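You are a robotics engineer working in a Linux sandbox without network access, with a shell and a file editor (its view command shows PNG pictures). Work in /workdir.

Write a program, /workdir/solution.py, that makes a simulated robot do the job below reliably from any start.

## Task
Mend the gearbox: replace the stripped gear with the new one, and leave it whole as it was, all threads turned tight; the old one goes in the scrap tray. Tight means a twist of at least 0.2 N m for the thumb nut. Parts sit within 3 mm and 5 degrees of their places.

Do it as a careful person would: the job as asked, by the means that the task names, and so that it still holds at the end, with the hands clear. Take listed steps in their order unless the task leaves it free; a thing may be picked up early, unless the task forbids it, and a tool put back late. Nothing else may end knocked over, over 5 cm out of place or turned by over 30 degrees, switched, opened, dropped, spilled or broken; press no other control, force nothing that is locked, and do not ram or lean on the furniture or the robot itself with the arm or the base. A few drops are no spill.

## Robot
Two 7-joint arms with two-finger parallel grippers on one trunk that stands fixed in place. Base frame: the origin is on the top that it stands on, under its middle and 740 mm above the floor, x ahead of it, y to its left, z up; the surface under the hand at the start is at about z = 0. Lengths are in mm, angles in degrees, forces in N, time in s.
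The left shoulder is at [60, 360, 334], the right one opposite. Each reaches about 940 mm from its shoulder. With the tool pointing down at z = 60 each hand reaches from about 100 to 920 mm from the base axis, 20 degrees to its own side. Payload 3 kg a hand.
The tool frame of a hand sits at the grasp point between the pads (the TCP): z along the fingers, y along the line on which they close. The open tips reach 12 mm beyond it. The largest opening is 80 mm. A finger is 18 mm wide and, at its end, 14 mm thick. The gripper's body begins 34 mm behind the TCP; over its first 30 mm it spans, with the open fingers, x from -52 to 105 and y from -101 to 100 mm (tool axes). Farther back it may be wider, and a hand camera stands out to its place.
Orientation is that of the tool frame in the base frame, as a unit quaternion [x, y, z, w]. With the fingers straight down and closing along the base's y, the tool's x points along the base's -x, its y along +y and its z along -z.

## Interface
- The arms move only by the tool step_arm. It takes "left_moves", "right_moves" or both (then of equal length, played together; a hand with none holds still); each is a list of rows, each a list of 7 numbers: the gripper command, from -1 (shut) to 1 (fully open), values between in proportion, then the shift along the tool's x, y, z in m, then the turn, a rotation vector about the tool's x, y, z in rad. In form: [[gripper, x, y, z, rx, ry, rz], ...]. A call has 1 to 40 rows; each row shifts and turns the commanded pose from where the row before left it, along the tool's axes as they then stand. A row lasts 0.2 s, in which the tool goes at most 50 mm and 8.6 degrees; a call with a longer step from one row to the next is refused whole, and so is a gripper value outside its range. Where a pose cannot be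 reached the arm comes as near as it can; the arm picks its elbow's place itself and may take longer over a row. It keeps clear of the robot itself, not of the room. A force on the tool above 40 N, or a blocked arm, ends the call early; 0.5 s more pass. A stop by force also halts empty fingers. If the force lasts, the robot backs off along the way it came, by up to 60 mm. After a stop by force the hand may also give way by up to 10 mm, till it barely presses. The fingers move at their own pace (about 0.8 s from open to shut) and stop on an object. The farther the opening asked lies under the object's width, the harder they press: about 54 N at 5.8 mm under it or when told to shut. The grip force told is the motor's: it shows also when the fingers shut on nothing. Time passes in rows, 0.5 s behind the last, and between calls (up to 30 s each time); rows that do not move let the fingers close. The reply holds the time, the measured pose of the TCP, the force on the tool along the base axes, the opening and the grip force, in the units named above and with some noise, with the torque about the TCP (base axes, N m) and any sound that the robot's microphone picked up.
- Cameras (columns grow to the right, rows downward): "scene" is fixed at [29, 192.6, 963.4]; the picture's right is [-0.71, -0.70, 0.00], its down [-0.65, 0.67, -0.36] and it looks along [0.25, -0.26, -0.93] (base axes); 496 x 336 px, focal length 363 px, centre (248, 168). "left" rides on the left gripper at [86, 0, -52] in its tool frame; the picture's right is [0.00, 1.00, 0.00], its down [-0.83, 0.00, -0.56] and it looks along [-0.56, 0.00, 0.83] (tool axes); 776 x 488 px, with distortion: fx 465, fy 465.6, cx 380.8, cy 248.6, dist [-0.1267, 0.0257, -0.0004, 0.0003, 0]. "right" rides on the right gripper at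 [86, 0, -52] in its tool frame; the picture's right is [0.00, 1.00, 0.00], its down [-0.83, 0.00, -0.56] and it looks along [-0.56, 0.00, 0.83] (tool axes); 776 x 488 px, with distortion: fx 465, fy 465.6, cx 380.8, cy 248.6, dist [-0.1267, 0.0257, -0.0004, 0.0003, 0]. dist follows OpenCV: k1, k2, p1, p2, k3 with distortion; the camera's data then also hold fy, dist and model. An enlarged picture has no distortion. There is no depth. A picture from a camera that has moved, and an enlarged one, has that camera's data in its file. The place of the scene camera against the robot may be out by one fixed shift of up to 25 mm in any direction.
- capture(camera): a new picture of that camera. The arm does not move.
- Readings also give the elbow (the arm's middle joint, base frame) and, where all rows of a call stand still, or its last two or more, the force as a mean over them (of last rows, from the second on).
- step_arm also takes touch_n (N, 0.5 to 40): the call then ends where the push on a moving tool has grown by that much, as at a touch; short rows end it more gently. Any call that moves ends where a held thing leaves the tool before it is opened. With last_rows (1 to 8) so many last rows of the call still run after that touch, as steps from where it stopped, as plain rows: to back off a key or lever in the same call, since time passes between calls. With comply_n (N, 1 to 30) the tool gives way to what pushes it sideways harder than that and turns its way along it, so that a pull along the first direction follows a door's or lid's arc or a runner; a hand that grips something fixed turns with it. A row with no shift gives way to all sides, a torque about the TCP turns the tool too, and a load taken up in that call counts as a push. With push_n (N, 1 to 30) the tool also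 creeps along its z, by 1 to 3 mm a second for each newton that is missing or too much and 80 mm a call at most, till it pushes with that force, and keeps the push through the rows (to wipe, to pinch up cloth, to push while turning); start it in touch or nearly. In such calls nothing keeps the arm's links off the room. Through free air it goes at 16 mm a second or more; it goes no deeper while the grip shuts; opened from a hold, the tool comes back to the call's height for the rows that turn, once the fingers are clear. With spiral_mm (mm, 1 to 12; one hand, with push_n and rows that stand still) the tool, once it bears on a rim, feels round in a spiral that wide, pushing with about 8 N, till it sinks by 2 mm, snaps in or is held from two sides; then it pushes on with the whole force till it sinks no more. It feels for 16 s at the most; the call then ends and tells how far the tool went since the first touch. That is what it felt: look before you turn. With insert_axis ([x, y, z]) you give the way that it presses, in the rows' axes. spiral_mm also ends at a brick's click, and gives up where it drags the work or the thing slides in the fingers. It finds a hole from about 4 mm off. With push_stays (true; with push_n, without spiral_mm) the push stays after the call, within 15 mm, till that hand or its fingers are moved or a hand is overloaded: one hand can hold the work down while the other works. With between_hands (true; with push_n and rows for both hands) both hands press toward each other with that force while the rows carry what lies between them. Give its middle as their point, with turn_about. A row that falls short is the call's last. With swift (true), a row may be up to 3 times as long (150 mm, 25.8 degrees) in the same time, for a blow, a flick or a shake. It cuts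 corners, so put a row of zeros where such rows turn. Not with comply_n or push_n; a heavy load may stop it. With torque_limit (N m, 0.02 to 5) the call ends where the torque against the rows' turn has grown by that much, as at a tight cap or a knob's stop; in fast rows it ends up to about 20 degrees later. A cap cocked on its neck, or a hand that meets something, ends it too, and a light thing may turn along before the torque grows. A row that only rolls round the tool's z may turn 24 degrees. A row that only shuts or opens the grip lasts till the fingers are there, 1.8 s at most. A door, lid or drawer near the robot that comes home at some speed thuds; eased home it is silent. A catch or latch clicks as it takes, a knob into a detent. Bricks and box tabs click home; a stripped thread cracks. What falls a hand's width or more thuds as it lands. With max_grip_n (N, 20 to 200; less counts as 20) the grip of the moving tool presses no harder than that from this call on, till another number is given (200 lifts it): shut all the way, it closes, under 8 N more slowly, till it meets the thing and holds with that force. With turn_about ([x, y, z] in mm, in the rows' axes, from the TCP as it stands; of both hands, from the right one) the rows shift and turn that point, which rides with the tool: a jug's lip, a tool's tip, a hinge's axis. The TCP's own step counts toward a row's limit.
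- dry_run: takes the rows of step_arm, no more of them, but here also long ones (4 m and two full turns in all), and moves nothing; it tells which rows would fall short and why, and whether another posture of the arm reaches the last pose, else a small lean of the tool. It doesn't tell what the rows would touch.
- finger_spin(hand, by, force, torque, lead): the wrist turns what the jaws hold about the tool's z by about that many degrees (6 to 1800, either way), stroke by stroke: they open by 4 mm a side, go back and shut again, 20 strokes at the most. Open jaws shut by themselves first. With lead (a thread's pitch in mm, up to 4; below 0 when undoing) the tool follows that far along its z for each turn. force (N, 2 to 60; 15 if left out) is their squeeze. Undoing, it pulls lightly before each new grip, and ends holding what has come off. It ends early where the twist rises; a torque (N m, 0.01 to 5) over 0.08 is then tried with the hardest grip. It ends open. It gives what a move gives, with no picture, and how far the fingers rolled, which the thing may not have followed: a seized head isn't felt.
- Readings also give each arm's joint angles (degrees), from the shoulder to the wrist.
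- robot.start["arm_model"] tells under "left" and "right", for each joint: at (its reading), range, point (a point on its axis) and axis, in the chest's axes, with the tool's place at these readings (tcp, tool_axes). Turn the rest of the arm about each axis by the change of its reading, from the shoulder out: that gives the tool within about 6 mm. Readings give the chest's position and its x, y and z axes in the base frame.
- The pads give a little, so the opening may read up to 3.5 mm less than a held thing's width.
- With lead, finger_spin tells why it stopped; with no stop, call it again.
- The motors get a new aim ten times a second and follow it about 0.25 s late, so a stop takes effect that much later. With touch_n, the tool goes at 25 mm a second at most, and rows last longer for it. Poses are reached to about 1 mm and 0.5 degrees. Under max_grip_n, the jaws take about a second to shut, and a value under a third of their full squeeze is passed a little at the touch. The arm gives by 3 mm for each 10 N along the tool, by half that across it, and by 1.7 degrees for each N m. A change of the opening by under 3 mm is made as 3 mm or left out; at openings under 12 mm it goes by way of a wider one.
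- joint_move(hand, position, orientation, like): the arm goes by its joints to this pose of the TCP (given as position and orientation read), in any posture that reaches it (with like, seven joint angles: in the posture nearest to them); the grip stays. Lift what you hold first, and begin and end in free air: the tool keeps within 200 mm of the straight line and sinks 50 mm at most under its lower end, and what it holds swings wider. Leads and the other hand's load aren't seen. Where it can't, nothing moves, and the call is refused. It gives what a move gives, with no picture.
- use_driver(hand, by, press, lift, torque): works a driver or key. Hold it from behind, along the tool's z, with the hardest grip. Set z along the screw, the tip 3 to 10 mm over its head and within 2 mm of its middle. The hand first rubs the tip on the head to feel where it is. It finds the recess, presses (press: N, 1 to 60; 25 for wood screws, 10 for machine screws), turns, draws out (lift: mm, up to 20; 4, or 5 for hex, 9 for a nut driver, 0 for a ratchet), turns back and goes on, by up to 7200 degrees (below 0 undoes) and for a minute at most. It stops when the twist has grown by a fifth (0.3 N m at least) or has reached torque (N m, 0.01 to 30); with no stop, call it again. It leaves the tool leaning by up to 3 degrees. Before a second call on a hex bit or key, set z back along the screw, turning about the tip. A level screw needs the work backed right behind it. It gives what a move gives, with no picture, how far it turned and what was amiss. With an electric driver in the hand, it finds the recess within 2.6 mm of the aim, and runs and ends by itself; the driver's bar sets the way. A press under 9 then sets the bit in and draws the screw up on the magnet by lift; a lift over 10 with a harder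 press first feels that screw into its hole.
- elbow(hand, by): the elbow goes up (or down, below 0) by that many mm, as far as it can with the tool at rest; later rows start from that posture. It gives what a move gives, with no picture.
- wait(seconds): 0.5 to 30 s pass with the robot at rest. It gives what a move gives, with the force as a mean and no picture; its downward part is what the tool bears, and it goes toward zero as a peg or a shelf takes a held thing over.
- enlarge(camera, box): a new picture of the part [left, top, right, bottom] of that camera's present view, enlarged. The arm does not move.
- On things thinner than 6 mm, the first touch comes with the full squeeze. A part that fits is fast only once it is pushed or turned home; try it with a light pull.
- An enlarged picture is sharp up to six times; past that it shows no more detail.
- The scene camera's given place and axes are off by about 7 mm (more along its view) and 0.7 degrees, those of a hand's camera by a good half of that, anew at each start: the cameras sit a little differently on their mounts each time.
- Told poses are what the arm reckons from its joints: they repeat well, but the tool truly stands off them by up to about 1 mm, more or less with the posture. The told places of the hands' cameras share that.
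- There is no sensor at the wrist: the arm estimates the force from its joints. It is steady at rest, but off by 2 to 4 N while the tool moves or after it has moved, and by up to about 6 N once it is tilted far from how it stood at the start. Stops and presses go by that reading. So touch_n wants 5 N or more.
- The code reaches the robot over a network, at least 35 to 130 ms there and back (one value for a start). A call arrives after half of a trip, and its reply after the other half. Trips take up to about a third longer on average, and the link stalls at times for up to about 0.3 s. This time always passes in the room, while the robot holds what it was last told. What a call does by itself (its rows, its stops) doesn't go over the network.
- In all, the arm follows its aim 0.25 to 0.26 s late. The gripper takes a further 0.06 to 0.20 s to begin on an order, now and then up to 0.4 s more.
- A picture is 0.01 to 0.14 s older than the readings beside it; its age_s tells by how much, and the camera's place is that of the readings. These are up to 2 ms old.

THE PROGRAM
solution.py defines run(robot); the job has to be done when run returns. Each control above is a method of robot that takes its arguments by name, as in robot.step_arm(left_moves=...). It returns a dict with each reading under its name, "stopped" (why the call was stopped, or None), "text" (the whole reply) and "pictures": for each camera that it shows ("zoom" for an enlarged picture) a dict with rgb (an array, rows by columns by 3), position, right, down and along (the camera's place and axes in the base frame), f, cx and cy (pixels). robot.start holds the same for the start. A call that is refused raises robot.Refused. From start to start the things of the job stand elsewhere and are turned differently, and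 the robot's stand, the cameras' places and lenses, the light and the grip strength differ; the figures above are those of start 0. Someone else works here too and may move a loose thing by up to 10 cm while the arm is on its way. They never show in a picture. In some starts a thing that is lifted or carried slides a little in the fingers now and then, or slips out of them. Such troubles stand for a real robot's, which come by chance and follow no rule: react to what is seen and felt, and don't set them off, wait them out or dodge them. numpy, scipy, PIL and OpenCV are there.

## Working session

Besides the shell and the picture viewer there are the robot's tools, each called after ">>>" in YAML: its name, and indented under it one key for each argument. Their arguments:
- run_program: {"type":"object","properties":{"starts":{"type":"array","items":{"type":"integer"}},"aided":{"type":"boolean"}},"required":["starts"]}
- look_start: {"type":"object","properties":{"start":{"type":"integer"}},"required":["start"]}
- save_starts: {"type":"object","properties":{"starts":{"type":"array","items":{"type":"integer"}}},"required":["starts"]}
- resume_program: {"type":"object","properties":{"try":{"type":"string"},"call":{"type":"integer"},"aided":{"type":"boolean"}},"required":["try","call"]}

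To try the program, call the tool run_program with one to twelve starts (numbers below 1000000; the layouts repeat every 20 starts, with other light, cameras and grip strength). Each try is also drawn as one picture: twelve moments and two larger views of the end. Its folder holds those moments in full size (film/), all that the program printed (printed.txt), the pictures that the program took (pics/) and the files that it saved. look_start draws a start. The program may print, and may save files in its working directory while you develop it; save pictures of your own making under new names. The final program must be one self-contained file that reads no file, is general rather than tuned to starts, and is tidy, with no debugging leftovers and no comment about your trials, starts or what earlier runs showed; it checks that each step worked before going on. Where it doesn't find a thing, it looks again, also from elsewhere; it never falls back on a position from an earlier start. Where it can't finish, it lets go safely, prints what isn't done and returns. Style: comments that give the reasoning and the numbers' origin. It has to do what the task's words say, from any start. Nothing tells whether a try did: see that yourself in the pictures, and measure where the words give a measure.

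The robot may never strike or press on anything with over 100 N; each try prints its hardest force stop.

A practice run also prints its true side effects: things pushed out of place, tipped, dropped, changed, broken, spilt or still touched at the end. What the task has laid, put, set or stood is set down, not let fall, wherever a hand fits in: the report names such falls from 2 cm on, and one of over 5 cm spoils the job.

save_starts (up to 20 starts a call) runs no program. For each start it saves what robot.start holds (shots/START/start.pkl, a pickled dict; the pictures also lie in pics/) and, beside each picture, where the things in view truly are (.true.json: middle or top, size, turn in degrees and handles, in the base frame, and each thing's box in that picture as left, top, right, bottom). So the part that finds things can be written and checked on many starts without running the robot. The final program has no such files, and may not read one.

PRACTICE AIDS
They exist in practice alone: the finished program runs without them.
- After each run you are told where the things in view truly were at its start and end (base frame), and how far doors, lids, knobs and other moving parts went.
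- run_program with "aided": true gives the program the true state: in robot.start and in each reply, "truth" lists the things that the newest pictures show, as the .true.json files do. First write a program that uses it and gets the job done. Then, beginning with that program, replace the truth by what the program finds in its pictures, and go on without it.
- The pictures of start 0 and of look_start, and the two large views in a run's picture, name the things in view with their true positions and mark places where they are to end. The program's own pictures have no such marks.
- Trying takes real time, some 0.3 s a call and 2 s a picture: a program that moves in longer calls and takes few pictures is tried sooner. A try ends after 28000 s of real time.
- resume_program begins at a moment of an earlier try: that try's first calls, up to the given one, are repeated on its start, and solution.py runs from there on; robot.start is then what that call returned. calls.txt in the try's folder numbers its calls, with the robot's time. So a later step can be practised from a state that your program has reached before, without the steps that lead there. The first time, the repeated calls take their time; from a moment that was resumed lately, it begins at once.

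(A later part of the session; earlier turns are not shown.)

```bash
cd /workdir/dev; wc -l *.py; cat build.sh; sed -n 1,330p job.py
```

```text
   140 arm.py
    81 build2.py
    54 build_model.py
   421 core.py
    74 debug.py
    16 ds.py
     8 e1.py
    33 e2.py
     8 ed.py
    36 he.py
   647 job.py
     9 js.py
    18 k2.py
    21 kin.py
  1542 lib.py
    76 lib0.py
    12 m.py
    46 off.py
   334 see.py
    11 t1.py
     9 t10.py
    28 t11.py
    24 t12.py
    10 t2.py
    19 t20.py
    11 t21.py
    10 t22.py
    22 t23.py
    24 t24.py
    21 t25.py
    15 t26.py
    46 t3.py
    10 t30.py
    24 t4.py
    41 t5.py
    33 t6.py
    27 t7.py
     9 t8.py
    15 t9.py
    16 tab.py
    22 x1.py
    11 x2.py
     8 xhead.py
  4042 total
#!/bin/bash
cd /workdir/dev; cat core.py arm.py see.py job.py > lib.py
if [ "$1" = final ]; then cp lib.py ../solution.py; else cat lib.py debug.py > ../solution.py; fi
python -m py_compile ../solution.py && python -m pyflakes lib.py 2>/dev/null; wc -l ../solution.py


# ---------------------------------------------------------------- the job

# Pointing down, an arm turns its hand easily between these distances from its shoulder, and tolerably
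# up to SPARE beyond them.
NEAR, FAR, SPARE = 430.0, 740.0, 60.0
LOOK = 60.0  # from this far over its grip, the hand's camera has a part near the middle of its picture
# Grips. On a seated nut the pads slip at about 0.012 N m for each newton, so a nut cannot be overdone.
FIRM_N, SPIN_N, HARDEST_N = 40, 25, 200
TOUCH_N = 6  # just over the force estimate's error
TIGHT = 0.3  # N m: what is asked, and 0.1 for the estimate's error
EMPTY = 13.0  # an opening under this is narrower than anything that is held here
MIDDLE = level(380, 0, 250, 0)  # free air between the arms, over the box and short of the leaflet
MEETING = (355, 0, 245)  # where the hands meet, pointing at each other, well over the box
# Places to look from. The hand stays under 420 mm: the wrist must keep clear of the shelf over the table.
STATIONS = [leaning(position, (0, pitch, 0), 0) for position, pitch in (
    ((350, 0, 410), 30), ((350, 0, 380), 12), ((380, -200, 300), 34), ((380, 200, 300), 34), ((330, 0, 300), 42))]


def backed(pose, by):
    """A hand's pose, drawn back along its fingers."""
    return pose @ frame((0, 0, by))


class Job:
    def __init__(self, robot):
        self.arms = [Arm(robot, 'left'), Arm(robot, 'right')]
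        self.arm = self.arms[0]  # the one at work; the other waits on its perch
        self.bench = Bench()
        self.misses = 0  # failed tries of the present step

    # ------------------------------------------------------------ getting about

    def load(self):
        return next(iter(self.bench.on(self.arm)), None)

    def check(self, stop=None):
        """After a move: what was held is still held, and nothing stopped the arm."""
        arm, part = self.arm, self.load()
        if part and stop:
            arm.play([arm.row()] * 2)  # lets the fingers shut, if they have come to be empty
        if part and arm.width < EMPTY:
            part.put(None)
            raise Trouble(f'the {part.name} slipped out of the fingers')
        if stop:
            raise Trouble(stop)

    def feel(self, goal, step, force):
        """Go toward a pose until something is in the way; says whether something was."""
        stop = self.arm.move(goal, step=step, touch_n=force)
        if stop and 'left the tool' in stop:
            self.check(stop)
        self.check()
        return bool(stop)

    def shift(self, goal, step=10):
        self.check(self.arm.move(goal, step=step))

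    def travel(self, goal):
        """Up, across and down, as low as leaves 10 mm of room: what falls then falls least. Over the
        table 35 mm are kept, for a part may lie there unseen. Close to the robot, the hand may have
        to do its turning at the other end of the way."""
        arm, bench, part = self.arm, self.bench, self.load()
        points = np.vstack([BODY, fingers(arm.opening or arm.width)] + ([apply(part.local, part.corners)] if part else []))
        options = []
        for height in np.arange(60, 320, 10):
            start, end = (raised(pose, max(height - pose[2, 3], 0)) for pose in (arm.pose, goal))
            across = frame(end[:3, 3] - start[:3, 3])
            for via, detour in ((across @ start, 40), (inverse(across) @ end, 40), (end, 0)):
                swept = apply_each(arm.way(start, via, 12) + arm.way(via, end, 12), points)
                room = min(bench.clearance(swept, [bench.stands]).min(), swept[..., 2].min() - 25, 10)
                options.append((room, min(bench.stands.distance(swept).min(), 10), -height - detour, [start, via, end]))
            if room == 10:
                break
        self.check(arm.move(*max(options, key=lambda option: option[:3])[3], goal, step=22 if part else 40))

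    def straighten(self):
        """Undo the twist that the arm gathers as it picks its elbow's place move by move."""
        self.travel(MIDDLE)
        self.check(self.arm.swing(MIDDLE))

    def retire(self, arm):
        self.check(arm.swing(arm.gate) or arm.move(arm.perch))

    def use(self, arm):
        if arm is not self.arm:
            self.straighten()
            self.retire(self.arm)
            self.arm = arm
            self.check(arm.move(arm.gate) or arm.swing(MIDDLE))

    def reach(self, arm, points):
        """By how much the worst of the points lies within the arm's easy range."""
        d = arm.distance(points)
        return np.minimum(d - NEAR, FAR - d).min(-1)

    def arm_for(self, *points):
        """The arm at work if it suits these points about as well as the other."""
        return max(self.arms, key=lambda arm: min(self.reach(arm, points), 0) + 10 * (arm is self.arm))

    def ease(self, poses, opening):
        """How well the hand fits at each pose. 20 mm of room are plenty for its body and 3 for the
        fingers; the last joint should keep 45 degrees from its stops. After a miss, some other side
        is favoured, so that the next try sees and takes things differently."""
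        arm, poses = self.arm, np.asarray(poses)
        body, tips = (self.bench.clearance(apply_each(poses, points)) for points in (BODY, fingers(opening)))
        bend = np.abs(wrap(heading(poses) - arm.easy_yaw(poses[:, :3, 3])))
        stretch = self.reach(arm, apply_each(poses, np.array([[0, 0, 200.0]])))
        return (np.minimum(body, 20) + 3 * np.minimum(body - 4, 0) + 2 * np.minimum(tips, 3) + 20 * np.minimum(tips - 0.5, 0)
                - 0.02 * bend - 0.5 * np.maximum(bend - 115, 0) + 0.2 * np.minimum(stretch + SPARE, 0)
                + 3 * min(self.misses, 2) * np.cos(np.radians(heading(poses) + 137 * self.misses)))

    def ease_at_box(self, poses, opening):
        """Facing across the box, the camera sees most of it."""
        return self.ease(poses, opening) + 5 * np.abs(np.asarray(poses)[:, :3, 1] @ self.bench.box.pose[:3, 0])

    # ------------------------------------------------------------ looking

    def search(self, *things):
        """Look from one place after another until all the things are found; returns those that are not."""
        missing = list(things)
        for station in np.roll(STATIONS, -(self.misses // 3), axis=0):
            if missing:
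                self.travel(station)
                view = self.arm.look()
                missing = [thing for thing in missing if not self.bench.find(view, thing)]
        return missing

    def locate(self, thing):
        if self.search(thing):
            raise Trouble(f'the {thing.name} is nowhere to be seen')

    def lost(self, thing):
        """A thing is not where it was. Find it, then begin the step again."""
        self.locate(thing)
        raise Trouble(f'the {thing.name} was not in its place')

    def look_at_box(self):
        view = self.arm.look()
        if not self.bench.see_box(view):
            self.lost(self.bench.box)
        return view

    def look_at(self, part):
        if part.carrier is self.bench.box:
            seen = self.bench.see_fitted(self.look_at_box(), part)
        else:
            seen = self.bench.see_loose(self.arm.look(), part)
        if not seen:
            self.lost(part)

    def calibrate(self, arm):
        """The camera sits up to 10 mm off its told place. Seen from four sides, the box must come out
        at one place, flat on the table: that tells the camera's true place on the hand."""
        box = self.bench.box
        self.use(arm)
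        start = level(*box.pose[:2, 3], 0, heading(box.pose))
        aim = apply(start, (0, 0, 50))
        away = np.r_[unit(aim[:2] - arm.shoulder), 0]
        outward = np.cross([0, 0, 1], away) * np.clip((520 - arm.distance(aim)) / 10, -10, 20)  # eases the reach
        sights = []
        for aside, yaw in [(0, -100), (12, -30), (-12, 40), (0, 110)][::-arm.sign]:
            self.travel(backed(leaning(aim, outward + aside * away, arm.easy_yaw(aim) + yaw), 130))
            view = arm.look()
            box.put(start)
            if not self.bench.see_box(view, 16, 6):
                self.lost(box)
            sights.append((view.pose, inverse(view.pose) @ box.pose))

        def misfit(x):  # in standard deviations of the arm's own error
            true = frame(x[6:9]) @ start @ frame(turn=x[9:])
            return np.concatenate([numbers(inverse(true) @ told @ frame(x[:3], x[3:6]) @ seen)
                                   / [0.4, 0.4, 0.5, 0.3, 0.3, 0.2] for told, seen in sights])

        likely = np.array([5, 5, 5, 0.5, 0.5, 0.5, 20, 20, 1, 0.4, 0.4, 5])
        x = least_squares(lambda x: np.r_[misfit(x), x / likely], np.zeros(12), loss='soft_l1').x
        box.put(frame(x[6:9]) @ start @ frame(turn=x[9:]))
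        if np.abs(misfit(x)).max() > 6:
            raise Trouble('the views of the gearbox disagree')
        arm.mount, arm.calibrated = arm.mount @ frame(x[:3], x[3:6]), True

    def make_room(self):
        """Both hands rise over the leaflet's top, and the right one goes to its perch."""
        left, right = self.arms
        self.check(left.move(raised(left.pose, max(310 - left.pose[2, 3], 0)))
                   or right.move(raised(right.pose, max(310 - right.pose[2, 3], 0)), right.gate, right.perch))

    def survey(self):
        bench = self.bench
        if bench.box in self.search(bench.box, bench.leaflet):
            raise Trouble('the gearbox is nowhere to be seen')
        for arm in self.arms:
            if not arm.calibrated:
                self.calibrate(arm)
        missing = self.search(bench.tray, bench.board, bench.leaflet, bench.new)
        if bench.tray in missing or bench.new in missing:
            raise Trouble('not found: ' + ', '.join(thing.name for thing in missing))

    # ------------------------------------------------------------ taking a part

    def grasp_for(self, part):
        """The best pose of the hand on a part, and the part's width there. In the box a part is taken
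        straight from above; elsewhere as straight as the room and a tilt of 40 degrees allow."""
        bench, options = self.bench, []
        in_box = part.carrier is bench.box
        for way in part.ways:
            fit = tilt(way.frames) < 1 if in_box else tilt(part.pose @ way.frames) < 40
            if fit.any():
                frames, opening = way.frames[fit], way.width + 9
                worth = (self.ease_at_box if in_box else self.ease)(part.pose @ frames, opening)
                if part is bench.cover and not in_box:  # the same grip has to do at the box too
                    worth += np.minimum(self.ease(raised(bench.box.pose, part.seat) @ frames, opening) - 10, 0)
                worth -= 0.4 * np.minimum(tilt(frames), 180 - tilt(frames)) + 1.5 * way.short
                options.append((worth.max(), part.pose @ frames[worth.argmax()], way.width))
        if not options:
            self.lost(part)
        return max(options, key=lambda option: option[0])[1:]

    def come_over(self, part):
        """Bring the open hand over a part until it is seen where it was seen last, for it may be on the
        move. Returns the pose in which to grip it, and its width."""
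        arm = self.arm
        goal, width = self.grasp_for(part)
        for _ in range(5):
            arm.opening, before = width + 9, part.place
            self.travel(backed(goal, LOOK))
            self.look_at(part)
            goal, width = self.grasp_for(part)
            moved = np.linalg.norm(part.place - before)
            if moved < 2.5 and apart(backed(goal, LOOK), arm.pose) < 25:
                arm.opening = width + 9
                return goal, width
            if moved > 25:
                break
        raise Trouble(f'the {part.name} has moved')

    def reach_down(self, goal):
        """Bring the open fingers down round a part, feeling for anything in their way."""
        arm = self.arm
        self.shift(backed(goal, 30), 20)
        if self.feel(goal, 4, 8):
            if (inverse(goal) @ arm.pose)[2, 3] > 3:
                raise Trouble('the fingers met something on their way down')
            self.shift(backed(arm.pose, 1))

    def shut_on(self, arm, part, goal, width):
        """Grip a part. The pads centre and square it; along them it sits as the hand missed its goal."""
        arm.grip(0, max_grip_n=FIRM_N)
        if not width - 5 < arm.width < width + 2.5:
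            raise Trouble(f'the fingers missed the {part.name}')
        part.carrier, part.local = arm, frame((inverse(arm.pose) @ goal)[:3, 3] * [1, 0, 1]) @ inverse(goal) @ part.pose

    def pick_up(self, part, goal, width):
        """Lift the part between the fingers off its pin or off the table; put it back if it hangs on."""
        arm, bench = self.arm, self.bench
        pinned, z, turn = part.carrier is bench.box, part.local[2, 3], heading(part.local)
        self.shut_on(arm, part, goal, width)
        start, box = arm.pose, bench.box.pose
        caught = self.feel(raised(start, part.tip + 4 - z if pinned else 20), 4, 10)
        if pinned and not caught and bench.see_box(arm.look(), 6, 6):
            caught = apply(inverse(box) @ bench.box.pose, (part.along, 0, 0))[2] > 5
        bench.box.put(box)
        if caught:
            self.feel(start, 4, 10)
            self.let_go(part)
            if pinned:
                bench.pin(part, z, turn)
            raise Trouble(f'the {part.name} did not come free')

    def take(self, part, goals):
        """With the arm that suits both the part and the goals, or else the one that suits the part."""
        if part.pose is None:
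            self.locate(part)
        arm = self.arm_for(part.place, *goals)
        self.use(arm if self.reach(arm, [part.place, *goals]) > -SPARE else self.arm_for(part.place))
        goal, width = self.come_over(part)
        self.reach_down(goal)
        if part in self.bench.nuts and part.carrier:
            goal = self.unscrew(part)
        self.pick_up(part, goal, width)

    def fetch(self, part, *goals):
        """End with the part upright in a hand that reaches the goals. One that lay overturned goes from
        hand to hand; one that lay on its side, or is in the wrong hand, is laid down and taken anew."""
        for _ in range(5):
            if self.load() is not part:
                self.take(part, goals)
            if tilt(part.local) > 120:
                self.turn_over(part)
            if tilt(part.local) > 22:
                self.lay_down(part, [self.arm])
            elif goals and self.reach(self.arm, goals) < -SPARE and self.arm_for(*goals) is not self.arm:
                self.lay_down(part, self.arms)
            else:
                return
        raise Trouble(f'the {part.name} cannot be brought upright')

    def turn_over(self, part):
        """The hands point at each other, their fingers crossed, and the free one takes the part's top."""
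        giver, taker = self.arm, self.arms[self.arm is self.arms[0]]
        offer = leaning(MEETING, (-90 * giver.sign, 0, 0), 90 * giver.sign)
        facing = leaning(MEETING, (-90 * taker.sign, 0, 0), 0)
        self.bench.see_held(giver.look(), part)
        self.straighten()
        try:
            self.check(giver.swing(offer))
            self.shift(offer @ frame(turn=-lean(part.local @ FLIP)))  # the part's axis along the line between them
            goal = frame((part.pose @ part.grip)[:3, 3] - MEETING) @ facing
            taker.opening = part.width + 20  # each arm is off by up to 1 mm, and so is the part in the hand
            self.check(taker.move(taker.gate) or taker.swing(backed(goal, LOOK)) or taker.move(backed(goal, 25)))
            self.check(taker.move(goal, step=4, touch_n=8))
            self.shut_on(taker, part, goal, part.width)
            self.arm = taker
        finally:
            idle = giver if self.arm is taker else taker
            idle.grip(min(max(idle.width + 12, 30), 80))
            if tilt(idle.pose) > 45:
                idle.move(backed(idle.pose, LOOK), step=10)
                idle.swing(idle.gate)
            idle.move(idle.perch)
            self.arm.swing(MIDDLE)
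        self.check()

    # ------------------------------------------------------------ setting a part down

    def free_spot(self, part, arms):
        """The hand's pose at the nearest bare spot of the table where part and hand have room. A part
        held askew stands as upright as the hand's room over the table allows."""
        bench = self.bench
```

```bash
cd /workdir/dev; sed -n 330,720p job.py
```

```text
        bench = self.bench
        for share in np.linspace(0, 1, 21):
            hand = part.resting(frame(turn=-share * lean(inverse(part.local)))) @ inverse(part.local)
            if apply(hand, BODY)[:, 2].min() > 8 and tilt(hand) < 40:
                break
        places = grid(np.arange(140, 500, 14), span(330, 14), [0])
        poses = np.concatenate([shifted(level(0, 0, 0, yaw), places) for yaw in range(0, 360, 15 if part is bench.cover else 30)])
        room = bench.clearance(apply_each(poses, part.footprint), [bench.table])
        reach = np.min([self.reach(arm, poses[:, None, :3, 3]) for arm in arms], axis=0)
        worth = (np.minimum(room, 30) + 0.1 * np.minimum(reach, 0) + 0.5 * np.minimum(reach + SPARE - 20, 0)
                 + 0.06 * np.minimum(poses[:, 0, 3] - 230, 0)  # if shifted toward the stands, it is still in reach
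                 - 0.03 * np.linalg.norm(poses[:, :2, 3] - part.place[:2], axis=1))
        good = np.argsort(-worth)[:2000]
        return poses[good[np.argmax(worth[good] + 1.5 * self.ease(poses[good] @ hand, part.opening))]] @ hand

    def feel_down(self, goal):
        """Lower the hand to a little under the goal, or until it bears; returns its height over the goal.
        A stop short of the goal is tried again with more force, as it may have been the estimate's error."""
        for force in (TOUCH_N, TOUCH_N + 3):
            touched = self.feel(raised(goal, -3), 2, force)
            height = self.arm.pose[2, 3] - goal[2, 3]
            if not touched or height < 1.5:
                break
        return height

    def let_go(self, part):
        part.put(part.pose)
        self.arm.grip(min(self.arm.width + 10, 80))

    def set_down(self, part, goal):
        """Set the held part down, the hand ending at the goal, and see how it lies. It is felt for from
        15 mm up: that far it can have slid down the pads and still be held."""
        self.travel(raised(goal, 36))
        self.shift(raised(goal, 15), 11)
        height = self.feel_down(goal)
        self.let_go(part)
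        part.put(raised(part.pose, -height))
        self.shift(backed(self.arm.pose, LOOK), 20)
        self.look_at(part)

    def lay_down(self, part, arms):
        self.bench.see_held(self.arm.look(), part)
        self.set_down(part, self.free_spot(part, arms))

    def set_aside(self, part):
        self.fetch(part)
        self.lay_down(part, [self.arm])

    def scrap(self, part):
        bench = self.bench

        def in_tray():
            poses = [level(*bench.tray.place[:2], TRAY_FLOOR, yaw) @ inverse(part.local) for yaw in range(0, 360, 15)]
            return poses[np.argmax(self.ease(poses, part.opening))]

        self.fetch(part, bench.tray.place)
        self.travel(raised(in_tray(), 130))
        view = self.arm.look()
        bench.see_held(view, part)
        if not bench.see_tray(view):
            self.lost(bench.tray)
        self.set_down(part, in_tray())
        if not bench.in_tray(part):
            raise Trouble(f'the {part.name} is not in the tray')

    # ------------------------------------------------------------ putting parts on their pins

    def phase_for(self, part):
        """How a part must be turned in the box. Wheels of m and n teeth, turned by a and b, mesh where
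        m a + n b = 180 (mod 360); the double gear's big wheel is turned half a tooth from its pinion."""
        bench = self.bench
        red, new, green = (heading(inverse(bench.box.pose) @ p.pose) for p in (bench.red, bench.new, bench.green))
        if part is bench.new:  # of the two turns that suit the red gear, the one that lets the blue one in
            return min((-0.6 * red, -0.6 * red + 18), key=lambda a: abs(wrap(10 * a - 14 * green)))
        if part is bench.blue:
            return (180 - 14 * green - wrap(10 * new - 14 * green) / 2) / 22
        return 0.0

    def carrying(self, part, motion):
        """The hand's pose that moves the held part so, in the part's own frame."""
        return part.pose @ motion @ inverse(part.local)

    def aim(self, part, rest):
        """Bring the held part just over its pin by sight; returns the hand's pose with the part at rest."""
        bench, arm = self.bench, self.arm

        def hand_at(z, turn):
            return bench.box.pose @ level(part.along, 0, z, self.phase_for(part) + turn) @ inverse(part.local)

        turns = np.arange(0, 359, part.pitch or 10)
        turn = turns[np.argmax(self.ease_at_box([hand_at(rest, t) for t in turns], part.opening))]
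        self.travel(hand_at(part.tip + 12, turn))
        for _ in range(3):
            bench.see_held(self.look_at_box(), part)
            turn = min(turns, key=lambda t: apart(arm.pose, hand_at(part.tip + 12, t)))
            if apart(arm.pose, hand_at(part.tip + 12, turn)) < 3:
                break
            self.shift(hand_at(part.tip + 12, turn))
        self.shift(hand_at(part.tip + 3, turn), 4)
        self.shift(hand_at(part.tip + 2, turn))
        return hand_at(rest, turn)

    def sway(self, part):
        """Let the cover bear on the studs, 2 mm of the arm's give making about 6 N, and sway it so that
        each end in turn passes over all places within 3 mm: a hole drops on its stud as it passes."""
        t = np.linspace(0, 2 * np.pi, 38)
        sways = [level(0.7 * np.sin(5 * a), 1.2 * np.sin(3 * a), -1, 1.6 * np.sin(2 * a)) for a in t]
        self.check(self.arm.move(*[self.carrying(part, sway) for sway in sways]))

    def slide_on(self, part):
        """Lower the held part down its pin by feel; returns how far over its rest it stopped."""
        bench, arm = self.bench, self.arm
        rest = NUT_LOOSE if part in bench.nuts else part.seat
        goal = self.aim(part, rest)
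        height = self.feel_down(goal)
        if part is bench.cover:
            for _ in range(2):
                if height > 2:
                    self.sway(part)
                    height = self.feel_down(goal)
        elif height > part.tip - rest - 2.5:  # it stands on the pin's tip
            arm.play([arm.row()] * 2, push_n=6, spiral_mm=3, insert_axis=(-(arm.pose @ FLIP)[2, :3]).tolist())
            self.check()
            height = arm.pose[2, 3] - goal[2, 3]
        for angle in (4, -8, 11, -15):  # tooth on tooth: try to either side
            if 1.5 < height < 11 and len(part.phases) > 1:
                self.shift(raised(arm.pose, 2))
                self.shift(self.carrying(part, level(0, 0, 0, angle)))
                height = self.feel_down(raised(arm.pose, goal[2, 3] - arm.pose[2, 3]))
        return height

    def put_on(self, part):
        """Put a part on its pin. If it will not go down, lay it aside: the next try grips it afresh."""
        bench = self.bench
        self.fetch(part, apply(bench.box.pose, (part.along, 0, 0)))
        height = self.slide_on(part)
        if height > (3.5 if part in bench.nuts else 2):  # a nut may ride up to a turn higher on its thread's start
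            self.feel(raised(self.arm.pose, part.tip + 5 - part.pose[2, 3]), 4, 12)
            self.lay_down(part, [self.arm])
            raise Trouble(f'the {part.name} stopped {height:.0f} mm over its place')
        if part is bench.new:  # turn it, and the red gear with it, till the blue one can mesh on both sides
            new, green = (heading(inverse(bench.box.pose) @ p.pose) for p in (part, bench.green))
            self.shift(self.carrying(part, level(0, 0, 0, wrap(14 * green - 10 * new) / 10)))
        self.let_go(part)
        bench.pin(part, NUT_LOOSE if part in bench.nuts else part.seat, heading(inverse(bench.box.pose) @ part.pose))
        self.shift(backed(self.arm.pose, LOOK), 20)

    def seated(self, part):
        return part.carrier is self.bench.box and part.local[2, 3] <= part.seat

    def refit(self, part):
        """Put a gear or the cover in its place, and see that it sits there."""
        if self.seated(part):
            self.come_over(part)
        else:
            self.put_on(part)
            self.look_at(part)
        if not self.seated(part):
            raise Trouble(f'the {part.name} does not sit down')

    # ------------------------------------------------------------ the thumb nuts

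    def on_nut(self, nut, yaw):
        return level(*(nut.pose @ nut.grip)[:3, 3], yaw)

    def stroke_range(self, nut):
        """The lowest and highest yaw between which the hand can turn freely on a nut: 240 degrees at most."""
        yaws = self.arm.easy_yaw(nut.place) + span(120, 10)
        room = self.bench.clearance(apply_each([self.on_nut(nut, yaw) for yaw in yaws], BODY))
        pairs = [(a, b) for a in range(len(yaws)) for b in range(a + 4, len(yaws))]
        a, b = max(pairs, key=lambda p: (min(room[p[0]:p[1] + 1].min(), 6), p[1] - p[0]))
        return yaws[a], yaws[b]

    def stroke(self, nut, yaw, angle, force):
        """Open, go to this yaw, shut and turn the nut, following its thread.
        Near its shoulder the arm is folded, and holds its place only if the hand rolls more slowly."""
        arm = self.arm
        easy, fast = arm.easy_yaw(nut.place), 22 if arm.distance(nut.place) > NEAR + 10 else 14
        arm.opening = nut.opening
        self.check(arm.play([arm.row()] + arm.rows_rolling(yaw - easy - wrap(heading(arm.pose) - easy), fast)))
        rows = arm.rows_along(arm.path([self.on_nut(nut, yaw)]))
        rise = np.clip(nut.local[2, 3] + angle / 360, NUT_SEAT, NUT_LOOSE) - nut.local[2, 3]
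        arm.opening = 0
        self.check(arm.play(rows + [arm.row()] + arm.rows_rolling(angle, fast, rise), max_grip_n=force))
        if not nut.width - 3 < arm.width < nut.width + 2:
            raise Trouble('the fingers missed the thumb nut')
        nut.local = raised(nut.local, rise)

    def spin(self, nut, turns, force=SPIN_N):
        """Turn a nut by at least so many turns (over 0 undoes it); the pads slip by some 4 per cent."""
        low, high = self.stroke_range(nut)
        count = int(abs(turns) * 360 / 0.96 / (high - low)) + 1
        angle = turns * 360 / 0.96 / count
        for _ in range(count):
            self.stroke(nut, (low + high - angle) / 2, angle, force)

    def unscrew(self, nut):
        """Break the nut loose with a firm grip, then spin it off its thread with most of a turn to spare.
        Returns the hand's pose on it."""
        self.spin(nut, 0.2, HARDEST_N)
        self.spin(nut, max(NUT_LOOSE - nut.local[2, 3], 0) + 0.9)
        return self.on_nut(nut, heading(self.arm.pose))

    def wring(self, nut):
        """One slow, firm stroke; returns the twist that the nut took. On a seated nut the twist swings as
        the pads ride over the knurl, once in 40 degrees, so it is read every 5 and the top two count."""
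        arm, twists = self.arm, []
        self.stroke(nut, np.mean(self.stroke_range(nut)) + 22, -5, FIRM_N)
        for _ in range(8):
            twists.append(arm.twist)
            self.check(arm.play(arm.rows_rolling(-5, 6)))
        twists.append(arm.twist)
        arm.grip(nut.opening)
        idle = arm.twist
        arm.play([arm.row()] * 2)
        return np.mean(sorted(twists)[-2:]) - (idle + arm.twist) / 2

    def settle_on(self, nut):
        """Bring the open fingers round a nut on its stud, by a fresh look: turning it nudges the box."""
        self.back_off()
        goal, _ = self.come_over(nut)
        if nut.carrier is not self.bench.box:
            raise Trouble('the thumb nut is not on its stud')
        self.reach_down(goal)

    def screw_on(self, nut):
        """Spin the nut down, then wring it until two strokes have met the twist that is asked."""
        if nut.carrier is not self.bench.box:
            self.put_on(nut)
        self.use(self.arm_for(nut.place))
        self.settle_on(nut)
        self.spin(nut, NUT_SEAT - min(nut.local[2, 3], NUT_LOOSE) - 0.3)
        self.settle_on(nut)
        met = 0
        for _ in range(12):  # a turn and a half
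            if met < 2:
                met += self.wring(nut) > TIGHT
        self.shift(raised(self.arm.pose, LOOK), 20)
        self.look_at(nut)
        if met < 2 or not self.seated(nut):
            raise Trouble('the thumb nut is not tight yet')

    # ------------------------------------------------------------ the whole

    def inspect(self):
        """A last look from high up at the tray, and from closer at every part of the box."""
        bench = self.bench
        self.locate(bench.tray)
        if not (bench.see_loose(self.arm.look(), bench.old) and bench.in_tray(bench.old)):
            self.scrap(bench.old)
        poses = [raised(bench.box.pose, 200) @ level(0, 0, 0, yaw) for yaw in range(0, 360, 10)]
        self.travel(poses[np.argmax(self.ease_at_box(poses, self.arm.opening))])
        view = self.look_at_box()
        for part in bench.parts:
            if part is not bench.old and not (bench.see_fitted(view, part) and self.seated(part)):
                raise Trouble(f'the {part.name} is not seen in its place')

    def leave(self):
        """Set down whatever is still held, and take the hand away."""
        if self.load():
            self.lay_down(self.load(), [self.arm])
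        self.straighten()
        self.retire(self.arm)

    def back_off(self):
        """Open empty fingers a little, and rise clear of the things."""
        arm = self.arm
        if not self.load() and arm.opening == 0:
            arm.grip(min(max(arm.width + 10, 27), 80))
        if arm.pose[2, 3] < 140:
            clear = backed(arm.pose, 0 if self.load() else 20)
            self.check(arm.move(clear, raised(clear, max(140 - clear[2, 3], 0)), step=10))

    def attempt(self, step, *parts, tries=12):
        """Do a step, beginning it again after each trouble; says whether it was done."""
        for self.misses in range(tries):
            try:
                if self.misses:
                    self.back_off()
                twisted = abs(self.arm.joints[2]) > 75  # the upper arm's twist
                if twisted and not self.load() and self.bench.box.pose is not None:
                    self.straighten()
                step(*parts)
                return True
            except Trouble as trouble:
                print(trouble)
        return False

    def steps(self):
        """The steps in their order, each with what it is called. Of the nuts, the one comes first that
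        the arm at work reaches better."""
        bench = self.bench

        def nuts():
            return sorted(bench.nuts, key=lambda nut: -self.reach(self.arm, [apply(bench.box.pose, (nut.along, 0, 0))]))

        yield 'clearing the view', self.make_room
        yield 'finding the things', self.survey
        for part in (*nuts(), bench.cover, bench.blue):  # the blue gear overlaps the stripped one
            yield f'taking off the {part.name}', self.set_aside, part
        yield 'scrapping the stripped gear', self.scrap, bench.old
        for part in (bench.new, bench.blue, bench.cover):
            yield f'putting on the {part.name}', self.refit, part
        for nut in nuts():
            yield 'screwing on a thumb nut', self.screw_on, nut
        yield 'the last check', self.inspect


def run(robot):
    job = Job(robot)
    for name, *step in job.steps():
        if not job.attempt(*step):
            print(f'Not done: {name}, and all that comes after it.')
            break
    else:
        print('The gearbox is mended, and the stripped gear lies in the scrap tray.')
    if not job.attempt(job.leave, tries=4):
        print('Not done: taking the hand away.')
```

```bash
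cd /workdir/dev; cat arm.py; cat debug.py
```

```text
# ---------------------------------------------------------------- the arms

class Trouble(Exception):
    """A step went wrong in a way that looking again and repeating it may mend."""


FLIP = np.diag([-1.0, 1, -1, 1])  # a hand's pose here is its tool frame with z up: level when pointing down
# Points on the gripper's body, from its given spans: a rail along y, the camera's bracket toward -x, the wrist.
BODY = np.vstack([grid(span(52, 13), span(101, 12.6), [34]), grid((-105, -88, -70), span(45, 15), [34]),
                  grid((-52, 52), span(101, 50), (70, 110)), grid([-110], span(45, 45), (70, 110)),
                  grid((-55, 55), (-55, 55), (170, 230))])


def finger(opening, sign):
    """Points on one finger, in the hand's frame: it grows thicker away from its tip."""
    return np.array([(x, sign * (opening / 2 + share * thick), z) for x in (-9.5, 0, 9.5) for share in (0, 0.5, 1)
                     for thick, z in ((14.5, -12), (17, 0), (20, 13), (31, 24), (42, 34))])


def fingers(opening):
    return np.vstack([finger(opening, -1), finger(opening, 1)])


class Arm:
    def __init__(self, robot, side):
        self.robot, self.side = robot, side
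        self.sign = 1 if side == 'left' else -1
        self.shoulder = np.array([60.0, 360.0 * self.sign])
        self.read(robot.start)
        self.opening = self.width  # what the rows ask of the fingers
        self.mount = inverse(self.pose) @ View(robot.start['pictures'][side]).told
        self.calibrated = False
        # It waits high over its own side, where the other arm passes beneath. Going up straight ahead of
        # the shoulder, from the gate, keeps the elbow off the side wall and the wrist short of the shelf.
        self.gate, self.perch = level(370, 345 * self.sign, 370, 0), level(300, 345 * self.sign, 620, 0)

    def read(self, reply):
        tool = np.eye(4)
        tool[:3, :3] = Rotation.from_quat(reply[self.side + '_orientation']).as_matrix()
        tool[:3, 3] = reply[self.side + '_position']
        self.pose, self.width = tool @ FLIP, reply[self.side + '_width']
        self.joints, self.twist = reply[self.side + '_joint angles'], reply[self.side + '_wrist_torque'][2]

    def order(self, control, **arguments):
        """Call one of the robot's moves; returns why it was stopped, or None."""
        try:
            reply = control(**arguments)
        except self.robot.Refused as refusal:
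            raise Trouble(f'a move was refused: {refusal}') from refusal
        self.read(reply)
        return reply['stopped']

    def distance(self, point):
        return np.linalg.norm(np.asarray(point)[..., :2] - self.shoulder, axis=-1)

    def bearing(self, point):
        d = np.asarray(point)[..., :2] - self.shoulder
        return np.degrees(np.arctan2(d[..., 1], d[..., 0]))

    def easy_yaw(self, point):
        """The yaw at which the last joint stands in the middle of its range (-209 to 119 degrees)."""
        return self.bearing(point) - 45 * self.sign

    def row(self, shift=(0, 0, 0), turn=(0, 0, 0)):
        flip = np.diag(FLIP)[:3]
        return [min(self.opening / 40 - 1, 1.0), *(flip * shift / 1000).tolist(), *np.radians(flip * turn).tolist()]

    def play(self, rows, **options):
        return self.order(self.robot.step_arm, **{self.side + '_moves': rows}, **options)

    def way(self, start, goal, step):
        """Poses along a straight line, bent out where it would pass too near the shoulder. A big turn
        takes the way round that keeps the last joint off its stops."""
        ends = []
        for pose in (start, goal):
            near = self.easy_yaw(pose[:3, 3])
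            if ends and abs(wrap(heading(goal) - heading(start))) < 30:
                near = ends[0][6]
            ends.append(np.r_[pose[:3, 3], lean(pose), near + wrap(heading(pose) - near)])
        nearest = min(self.distance(ends[0]), self.distance(ends[1]), 360)
        ways = ends[0] + np.linspace(0, 1, 200)[:, None] * (ends[1] - ends[0])
        outward = unit(ways[:, :2] - self.shoulder)
        ways[:, :2] = self.shoulder + outward * np.maximum(self.distance(ways), nearest)[:, None]
        d = np.diff(ways, axis=0)
        turn = np.hypot(np.linalg.norm(d[:, 3:6], axis=1), d[:, 6]) / 7.5  # a row turns by 8.6 degrees at most
        cost = np.r_[0, np.cumsum(np.maximum(np.linalg.norm(d[:, :3], axis=1) / step, turn) + 1e-6)]
        shares = np.linspace(0, cost[-1], 2 + int(cost[-1]))[1:]
        return [leaning(w[:3], w[3:6], w[6]) for w in np.array([np.interp(shares, cost, c) for c in ways.T]).T]

    def path(self, goals, step=40.0):
        poses = [self.pose]
        for goal in goals:
            poses += self.way(poses[-1], goal, step)
        return poses[1:]

    def rows_along(self, poses):
        """Reckoned from the measured pose, so that each move makes up for the last one's error."""
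        return [self.row(*np.split(numbers(inverse(a) @ b), 2)) for a, b in zip([self.pose] + poses, poses)]

    def rows_rolling(self, angle, step, rise=0.0):
        count = int(abs(angle) / step) + 1
        return [self.row((0, 0, rise / count), (0, 0, angle / count))] * count

    def move(self, *goals, step=40.0, **options):
        poses = self.path(goals, step)
        for first in range(0, len(poses), 40):  # a call takes 40 rows
            leg = poses[first:first + 40]
            stop = self.play(self.rows_along(leg), **options)
            if stop:
                return stop
            if apart(self.pose, leg[-1]) > 8:  # the arm keeps clear of the robot by falling short
                raise Trouble(f'the {self.side} hand cannot get there')
        return None

    def grip(self, opening, **options):
        self.opening = opening
        return self.play([self.row()], **options)

    def swing(self, pose):
        """Go by the joints into the plainest posture for a pose: elbow up, upper arm not twisted. The
        angles are those of the arm's model, for a hand that points down or across at the other one."""
        if tilt(pose) < 45:
            bearing = self.bearing(pose[:3, 3])
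            like = [-self.sign * bearing, -20, 0, 145, 0, 60, self.sign * wrap(heading(pose) - bearing)]
        else:
            like = [10, 0, 10, 160, 110, 82, self.sign * heading(pose) - 72]
        try:
            return self.order(self.robot.joint_move, hand=self.side, position=pose[:3, 3].tolist(),
                              orientation=Rotation.from_matrix((pose @ FLIP)[:3, :3]).as_quat().tolist(),
                              like=[float(angle) for angle in like])
        except Trouble:  # no way by the joints: go straight, in whatever posture
            return self.move(pose)

    def look(self):
        """A picture, blind where the fingers are; widely so while the camera's place is in doubt."""
        view = View(self.robot.capture(camera=self.side)['pictures'][self.side])
        view.hand, view.pose = self.pose, self.pose @ self.mount
        return view.without([apply(self.pose, finger(self.width, s)) for s in (-1, 1)], 3 if self.calibrated else 40)


# ================= dev only
import pickle as _pk, time as _tm, traceback as _tb
np.set_printoptions(suppress=True,precision=2,linewidth=220)
_D=dict(n=0,t=0,truth=[],calls=0,last=None)
_print=print
def log(*a):
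    with open('log.txt','a') as f: _print(f"[{_D['calls']} {_D['t']:.0f}s]",*a,file=f)
def print(*a): log('PRINT',*a); _print(*[str(x)[:60] for x in a])
_order=Arm.order
def _o(self,control,**k):
    def c(**k):
        r=control(**k); _D['t']=r['time_s']; _D['calls']+=1; _D['r']=r
        for l in r.get('text','').split('\n'):
            if 'out of reach' in l or 'sound' in l or 'heard' in l or 'micro' in l: log('TEXT',l[:200])
        return r
    s=_order(self,c,**k); r=_D['r']; rows=k.pop(self.side+'_moves',None)
    log(f'   {self.side[0]}',f'n={len(rows)} {k or ""}' if rows else 'JM',self.pose[:3,3].round(1),f'yaw {heading(self.pose):.1f} tilt {tilt(self.pose):.1f} w {self.width} F',r[self.side+'_ft_force'],'T',self.twist,'j',np.round(self.joints).astype(int),'ely',round(r[self.side+'_elbow'][1]),('STOP '+s[:110]) if s else ''); return s
Arm.order=_o
class _Rob:
    def __init__(s,r): s.r=r; s.start=r.start; s.Refused=r.Refused
    def capture(s,**k):
        r=s.r.capture(**k); _D['calls']+=1; _D['truth']=r.get('truth') or []; _D['pic']=r['pictures'][k['camera']]; return r
    def __getattr__(s,n): return getattr(s.r,n)
def _state(job):
    b=job.bench
    return [(t.name,'box' if t.carrier is b.box else 'hand' if t.carrier else None,None if t.local is None else t.local.copy()) for t in b.things]
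_look=Arm.look
def _l(self):
    v=_look(self); _D['n']+=1; log('LOOK',_D['n']); job=_D['job']
    _pk.dump(dict(pic={k:x for k,x in _D['pic'].items() if k!='rgb'},side=self.side,pose=self.pose,mount=self.mount,mounts=[a.mount for a in job.arms],width=self.width,calibrated=self.calibrated,truth=_D['truth'],calls=_D['calls'],
        state=_state(job)),open(f"v{_D['n']:03}.pkl",'wb'))
    cv2.imwrite(f"v{_D['n']:03}.png",v.rgb[:,:,::-1]); return v
Arm.look=_l
_NAME={'gearbox':'gearbox base','cover':'clear cover','scrap tray':'scrap','leaflet':'gearbox leaflet'}
def _err(t):
    if t.local is None: return ''
    c=[x for x in _D['truth'] if x['name']==_NAME.get(t.name,t.name)]
    p=apply(t.pose,(0,0,{'gearbox':38.5,'scrap tray':4,'gear board':12,'leaflet':0}.get(t.name,t.high[2]/2)))
    if not c: return f'at {p.round(1)} tilt {tilt(t.pose):.1f}'
    x=min(c,key=lambda x:np.linalg.norm(p-x.get('centre',x.get('top'))))
    return f"at {p.round(0)} err {(p-x.get('centre',x.get('top'))).round(1)} yaw {wrap(heading(t.pose)-x['yaw'],getattr(t,'pitch',360) or 1e-3):.1f} tilt {tilt(t.pose):.1f}/{x.get('tilt')}"
_bf=best_fit
def best_fit(*a):
    r=_bf(*a); _D['sh'].append(round(float(r.share),2)); return r
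def _wrap_see(name):
    f=getattr(Bench,name)
    def g(self,view,*a):
        outer=_D.get('sh'); _D['sh']=[]; t0=_tm.process_time(); r=f(self,view,*a)
        t=a[0] if a and isinstance(a[0],Thing) else self.tray if name=='see_tray' else self.box
        if outer is None: log(' ',name,t.name,bool(r),_err(t),f'h {t.local[2,3]-t.seat:.1f}' if name=='see_fitted' else '',numbers(t.local).round(1) if name=='see_held' else '',f'{_tm.process_time()-t0:.1f}s',str(_D['sh']).replace("'",'').replace(' ','')[:150])
        else: outer.append(t.name[:3]+str(max(_D['sh'],default=0)))
        _D['sh']=outer; return r
    setattr(Bench,name,g)
for _n in [n for n in vars(Bench) if n.startswith('see_') or n=='find']: _wrap_see(_n)
def _wrap_step(name):
    f=getattr(Job,name)
    def g(self,*a,**k):
        if name not in('feel_down','grasp_for'): log(name.upper(),*[x.name for x in a if isinstance(x,Thing)])
        r=f(self,*a,**k)
        if name in('feel_down','slide_on','wring'): log('  ->',name,np.round(r,2))
        if name=='grasp_for': log('    grasp',r[0][:3,3].round(),f'yaw {heading(r[0]):.0f} tilt {tilt(r[0]):.0f} askew {tilt(inverse(r[0])@a[0].pose):.0f} w {r[1]:.0f} body',self.bench.clearance(apply(r[0],BODY)).round(),'tips',self.bench.clearance(apply(r[0],fingers(r[1]+9))).round(1))
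        return r
    setattr(Job,name,g)
for _n in 'survey calibrate search set_aside scrap refit screw_on unscrew slide_on sway pick_up set_down retire feel_down turn_over inspect leave back_off grasp_for wring straighten'.split(): _wrap_step(_n)
_init=Job.__init__
def _i(self,robot): _init(self,robot); _D['job']=self
Job.__init__=_i
_run=run
def run(robot):
    try: _run(_Rob(robot))
    except Exception: log(_tb.format_exc()); _print(_tb.format_exc()[-300:])
    log('END')
```

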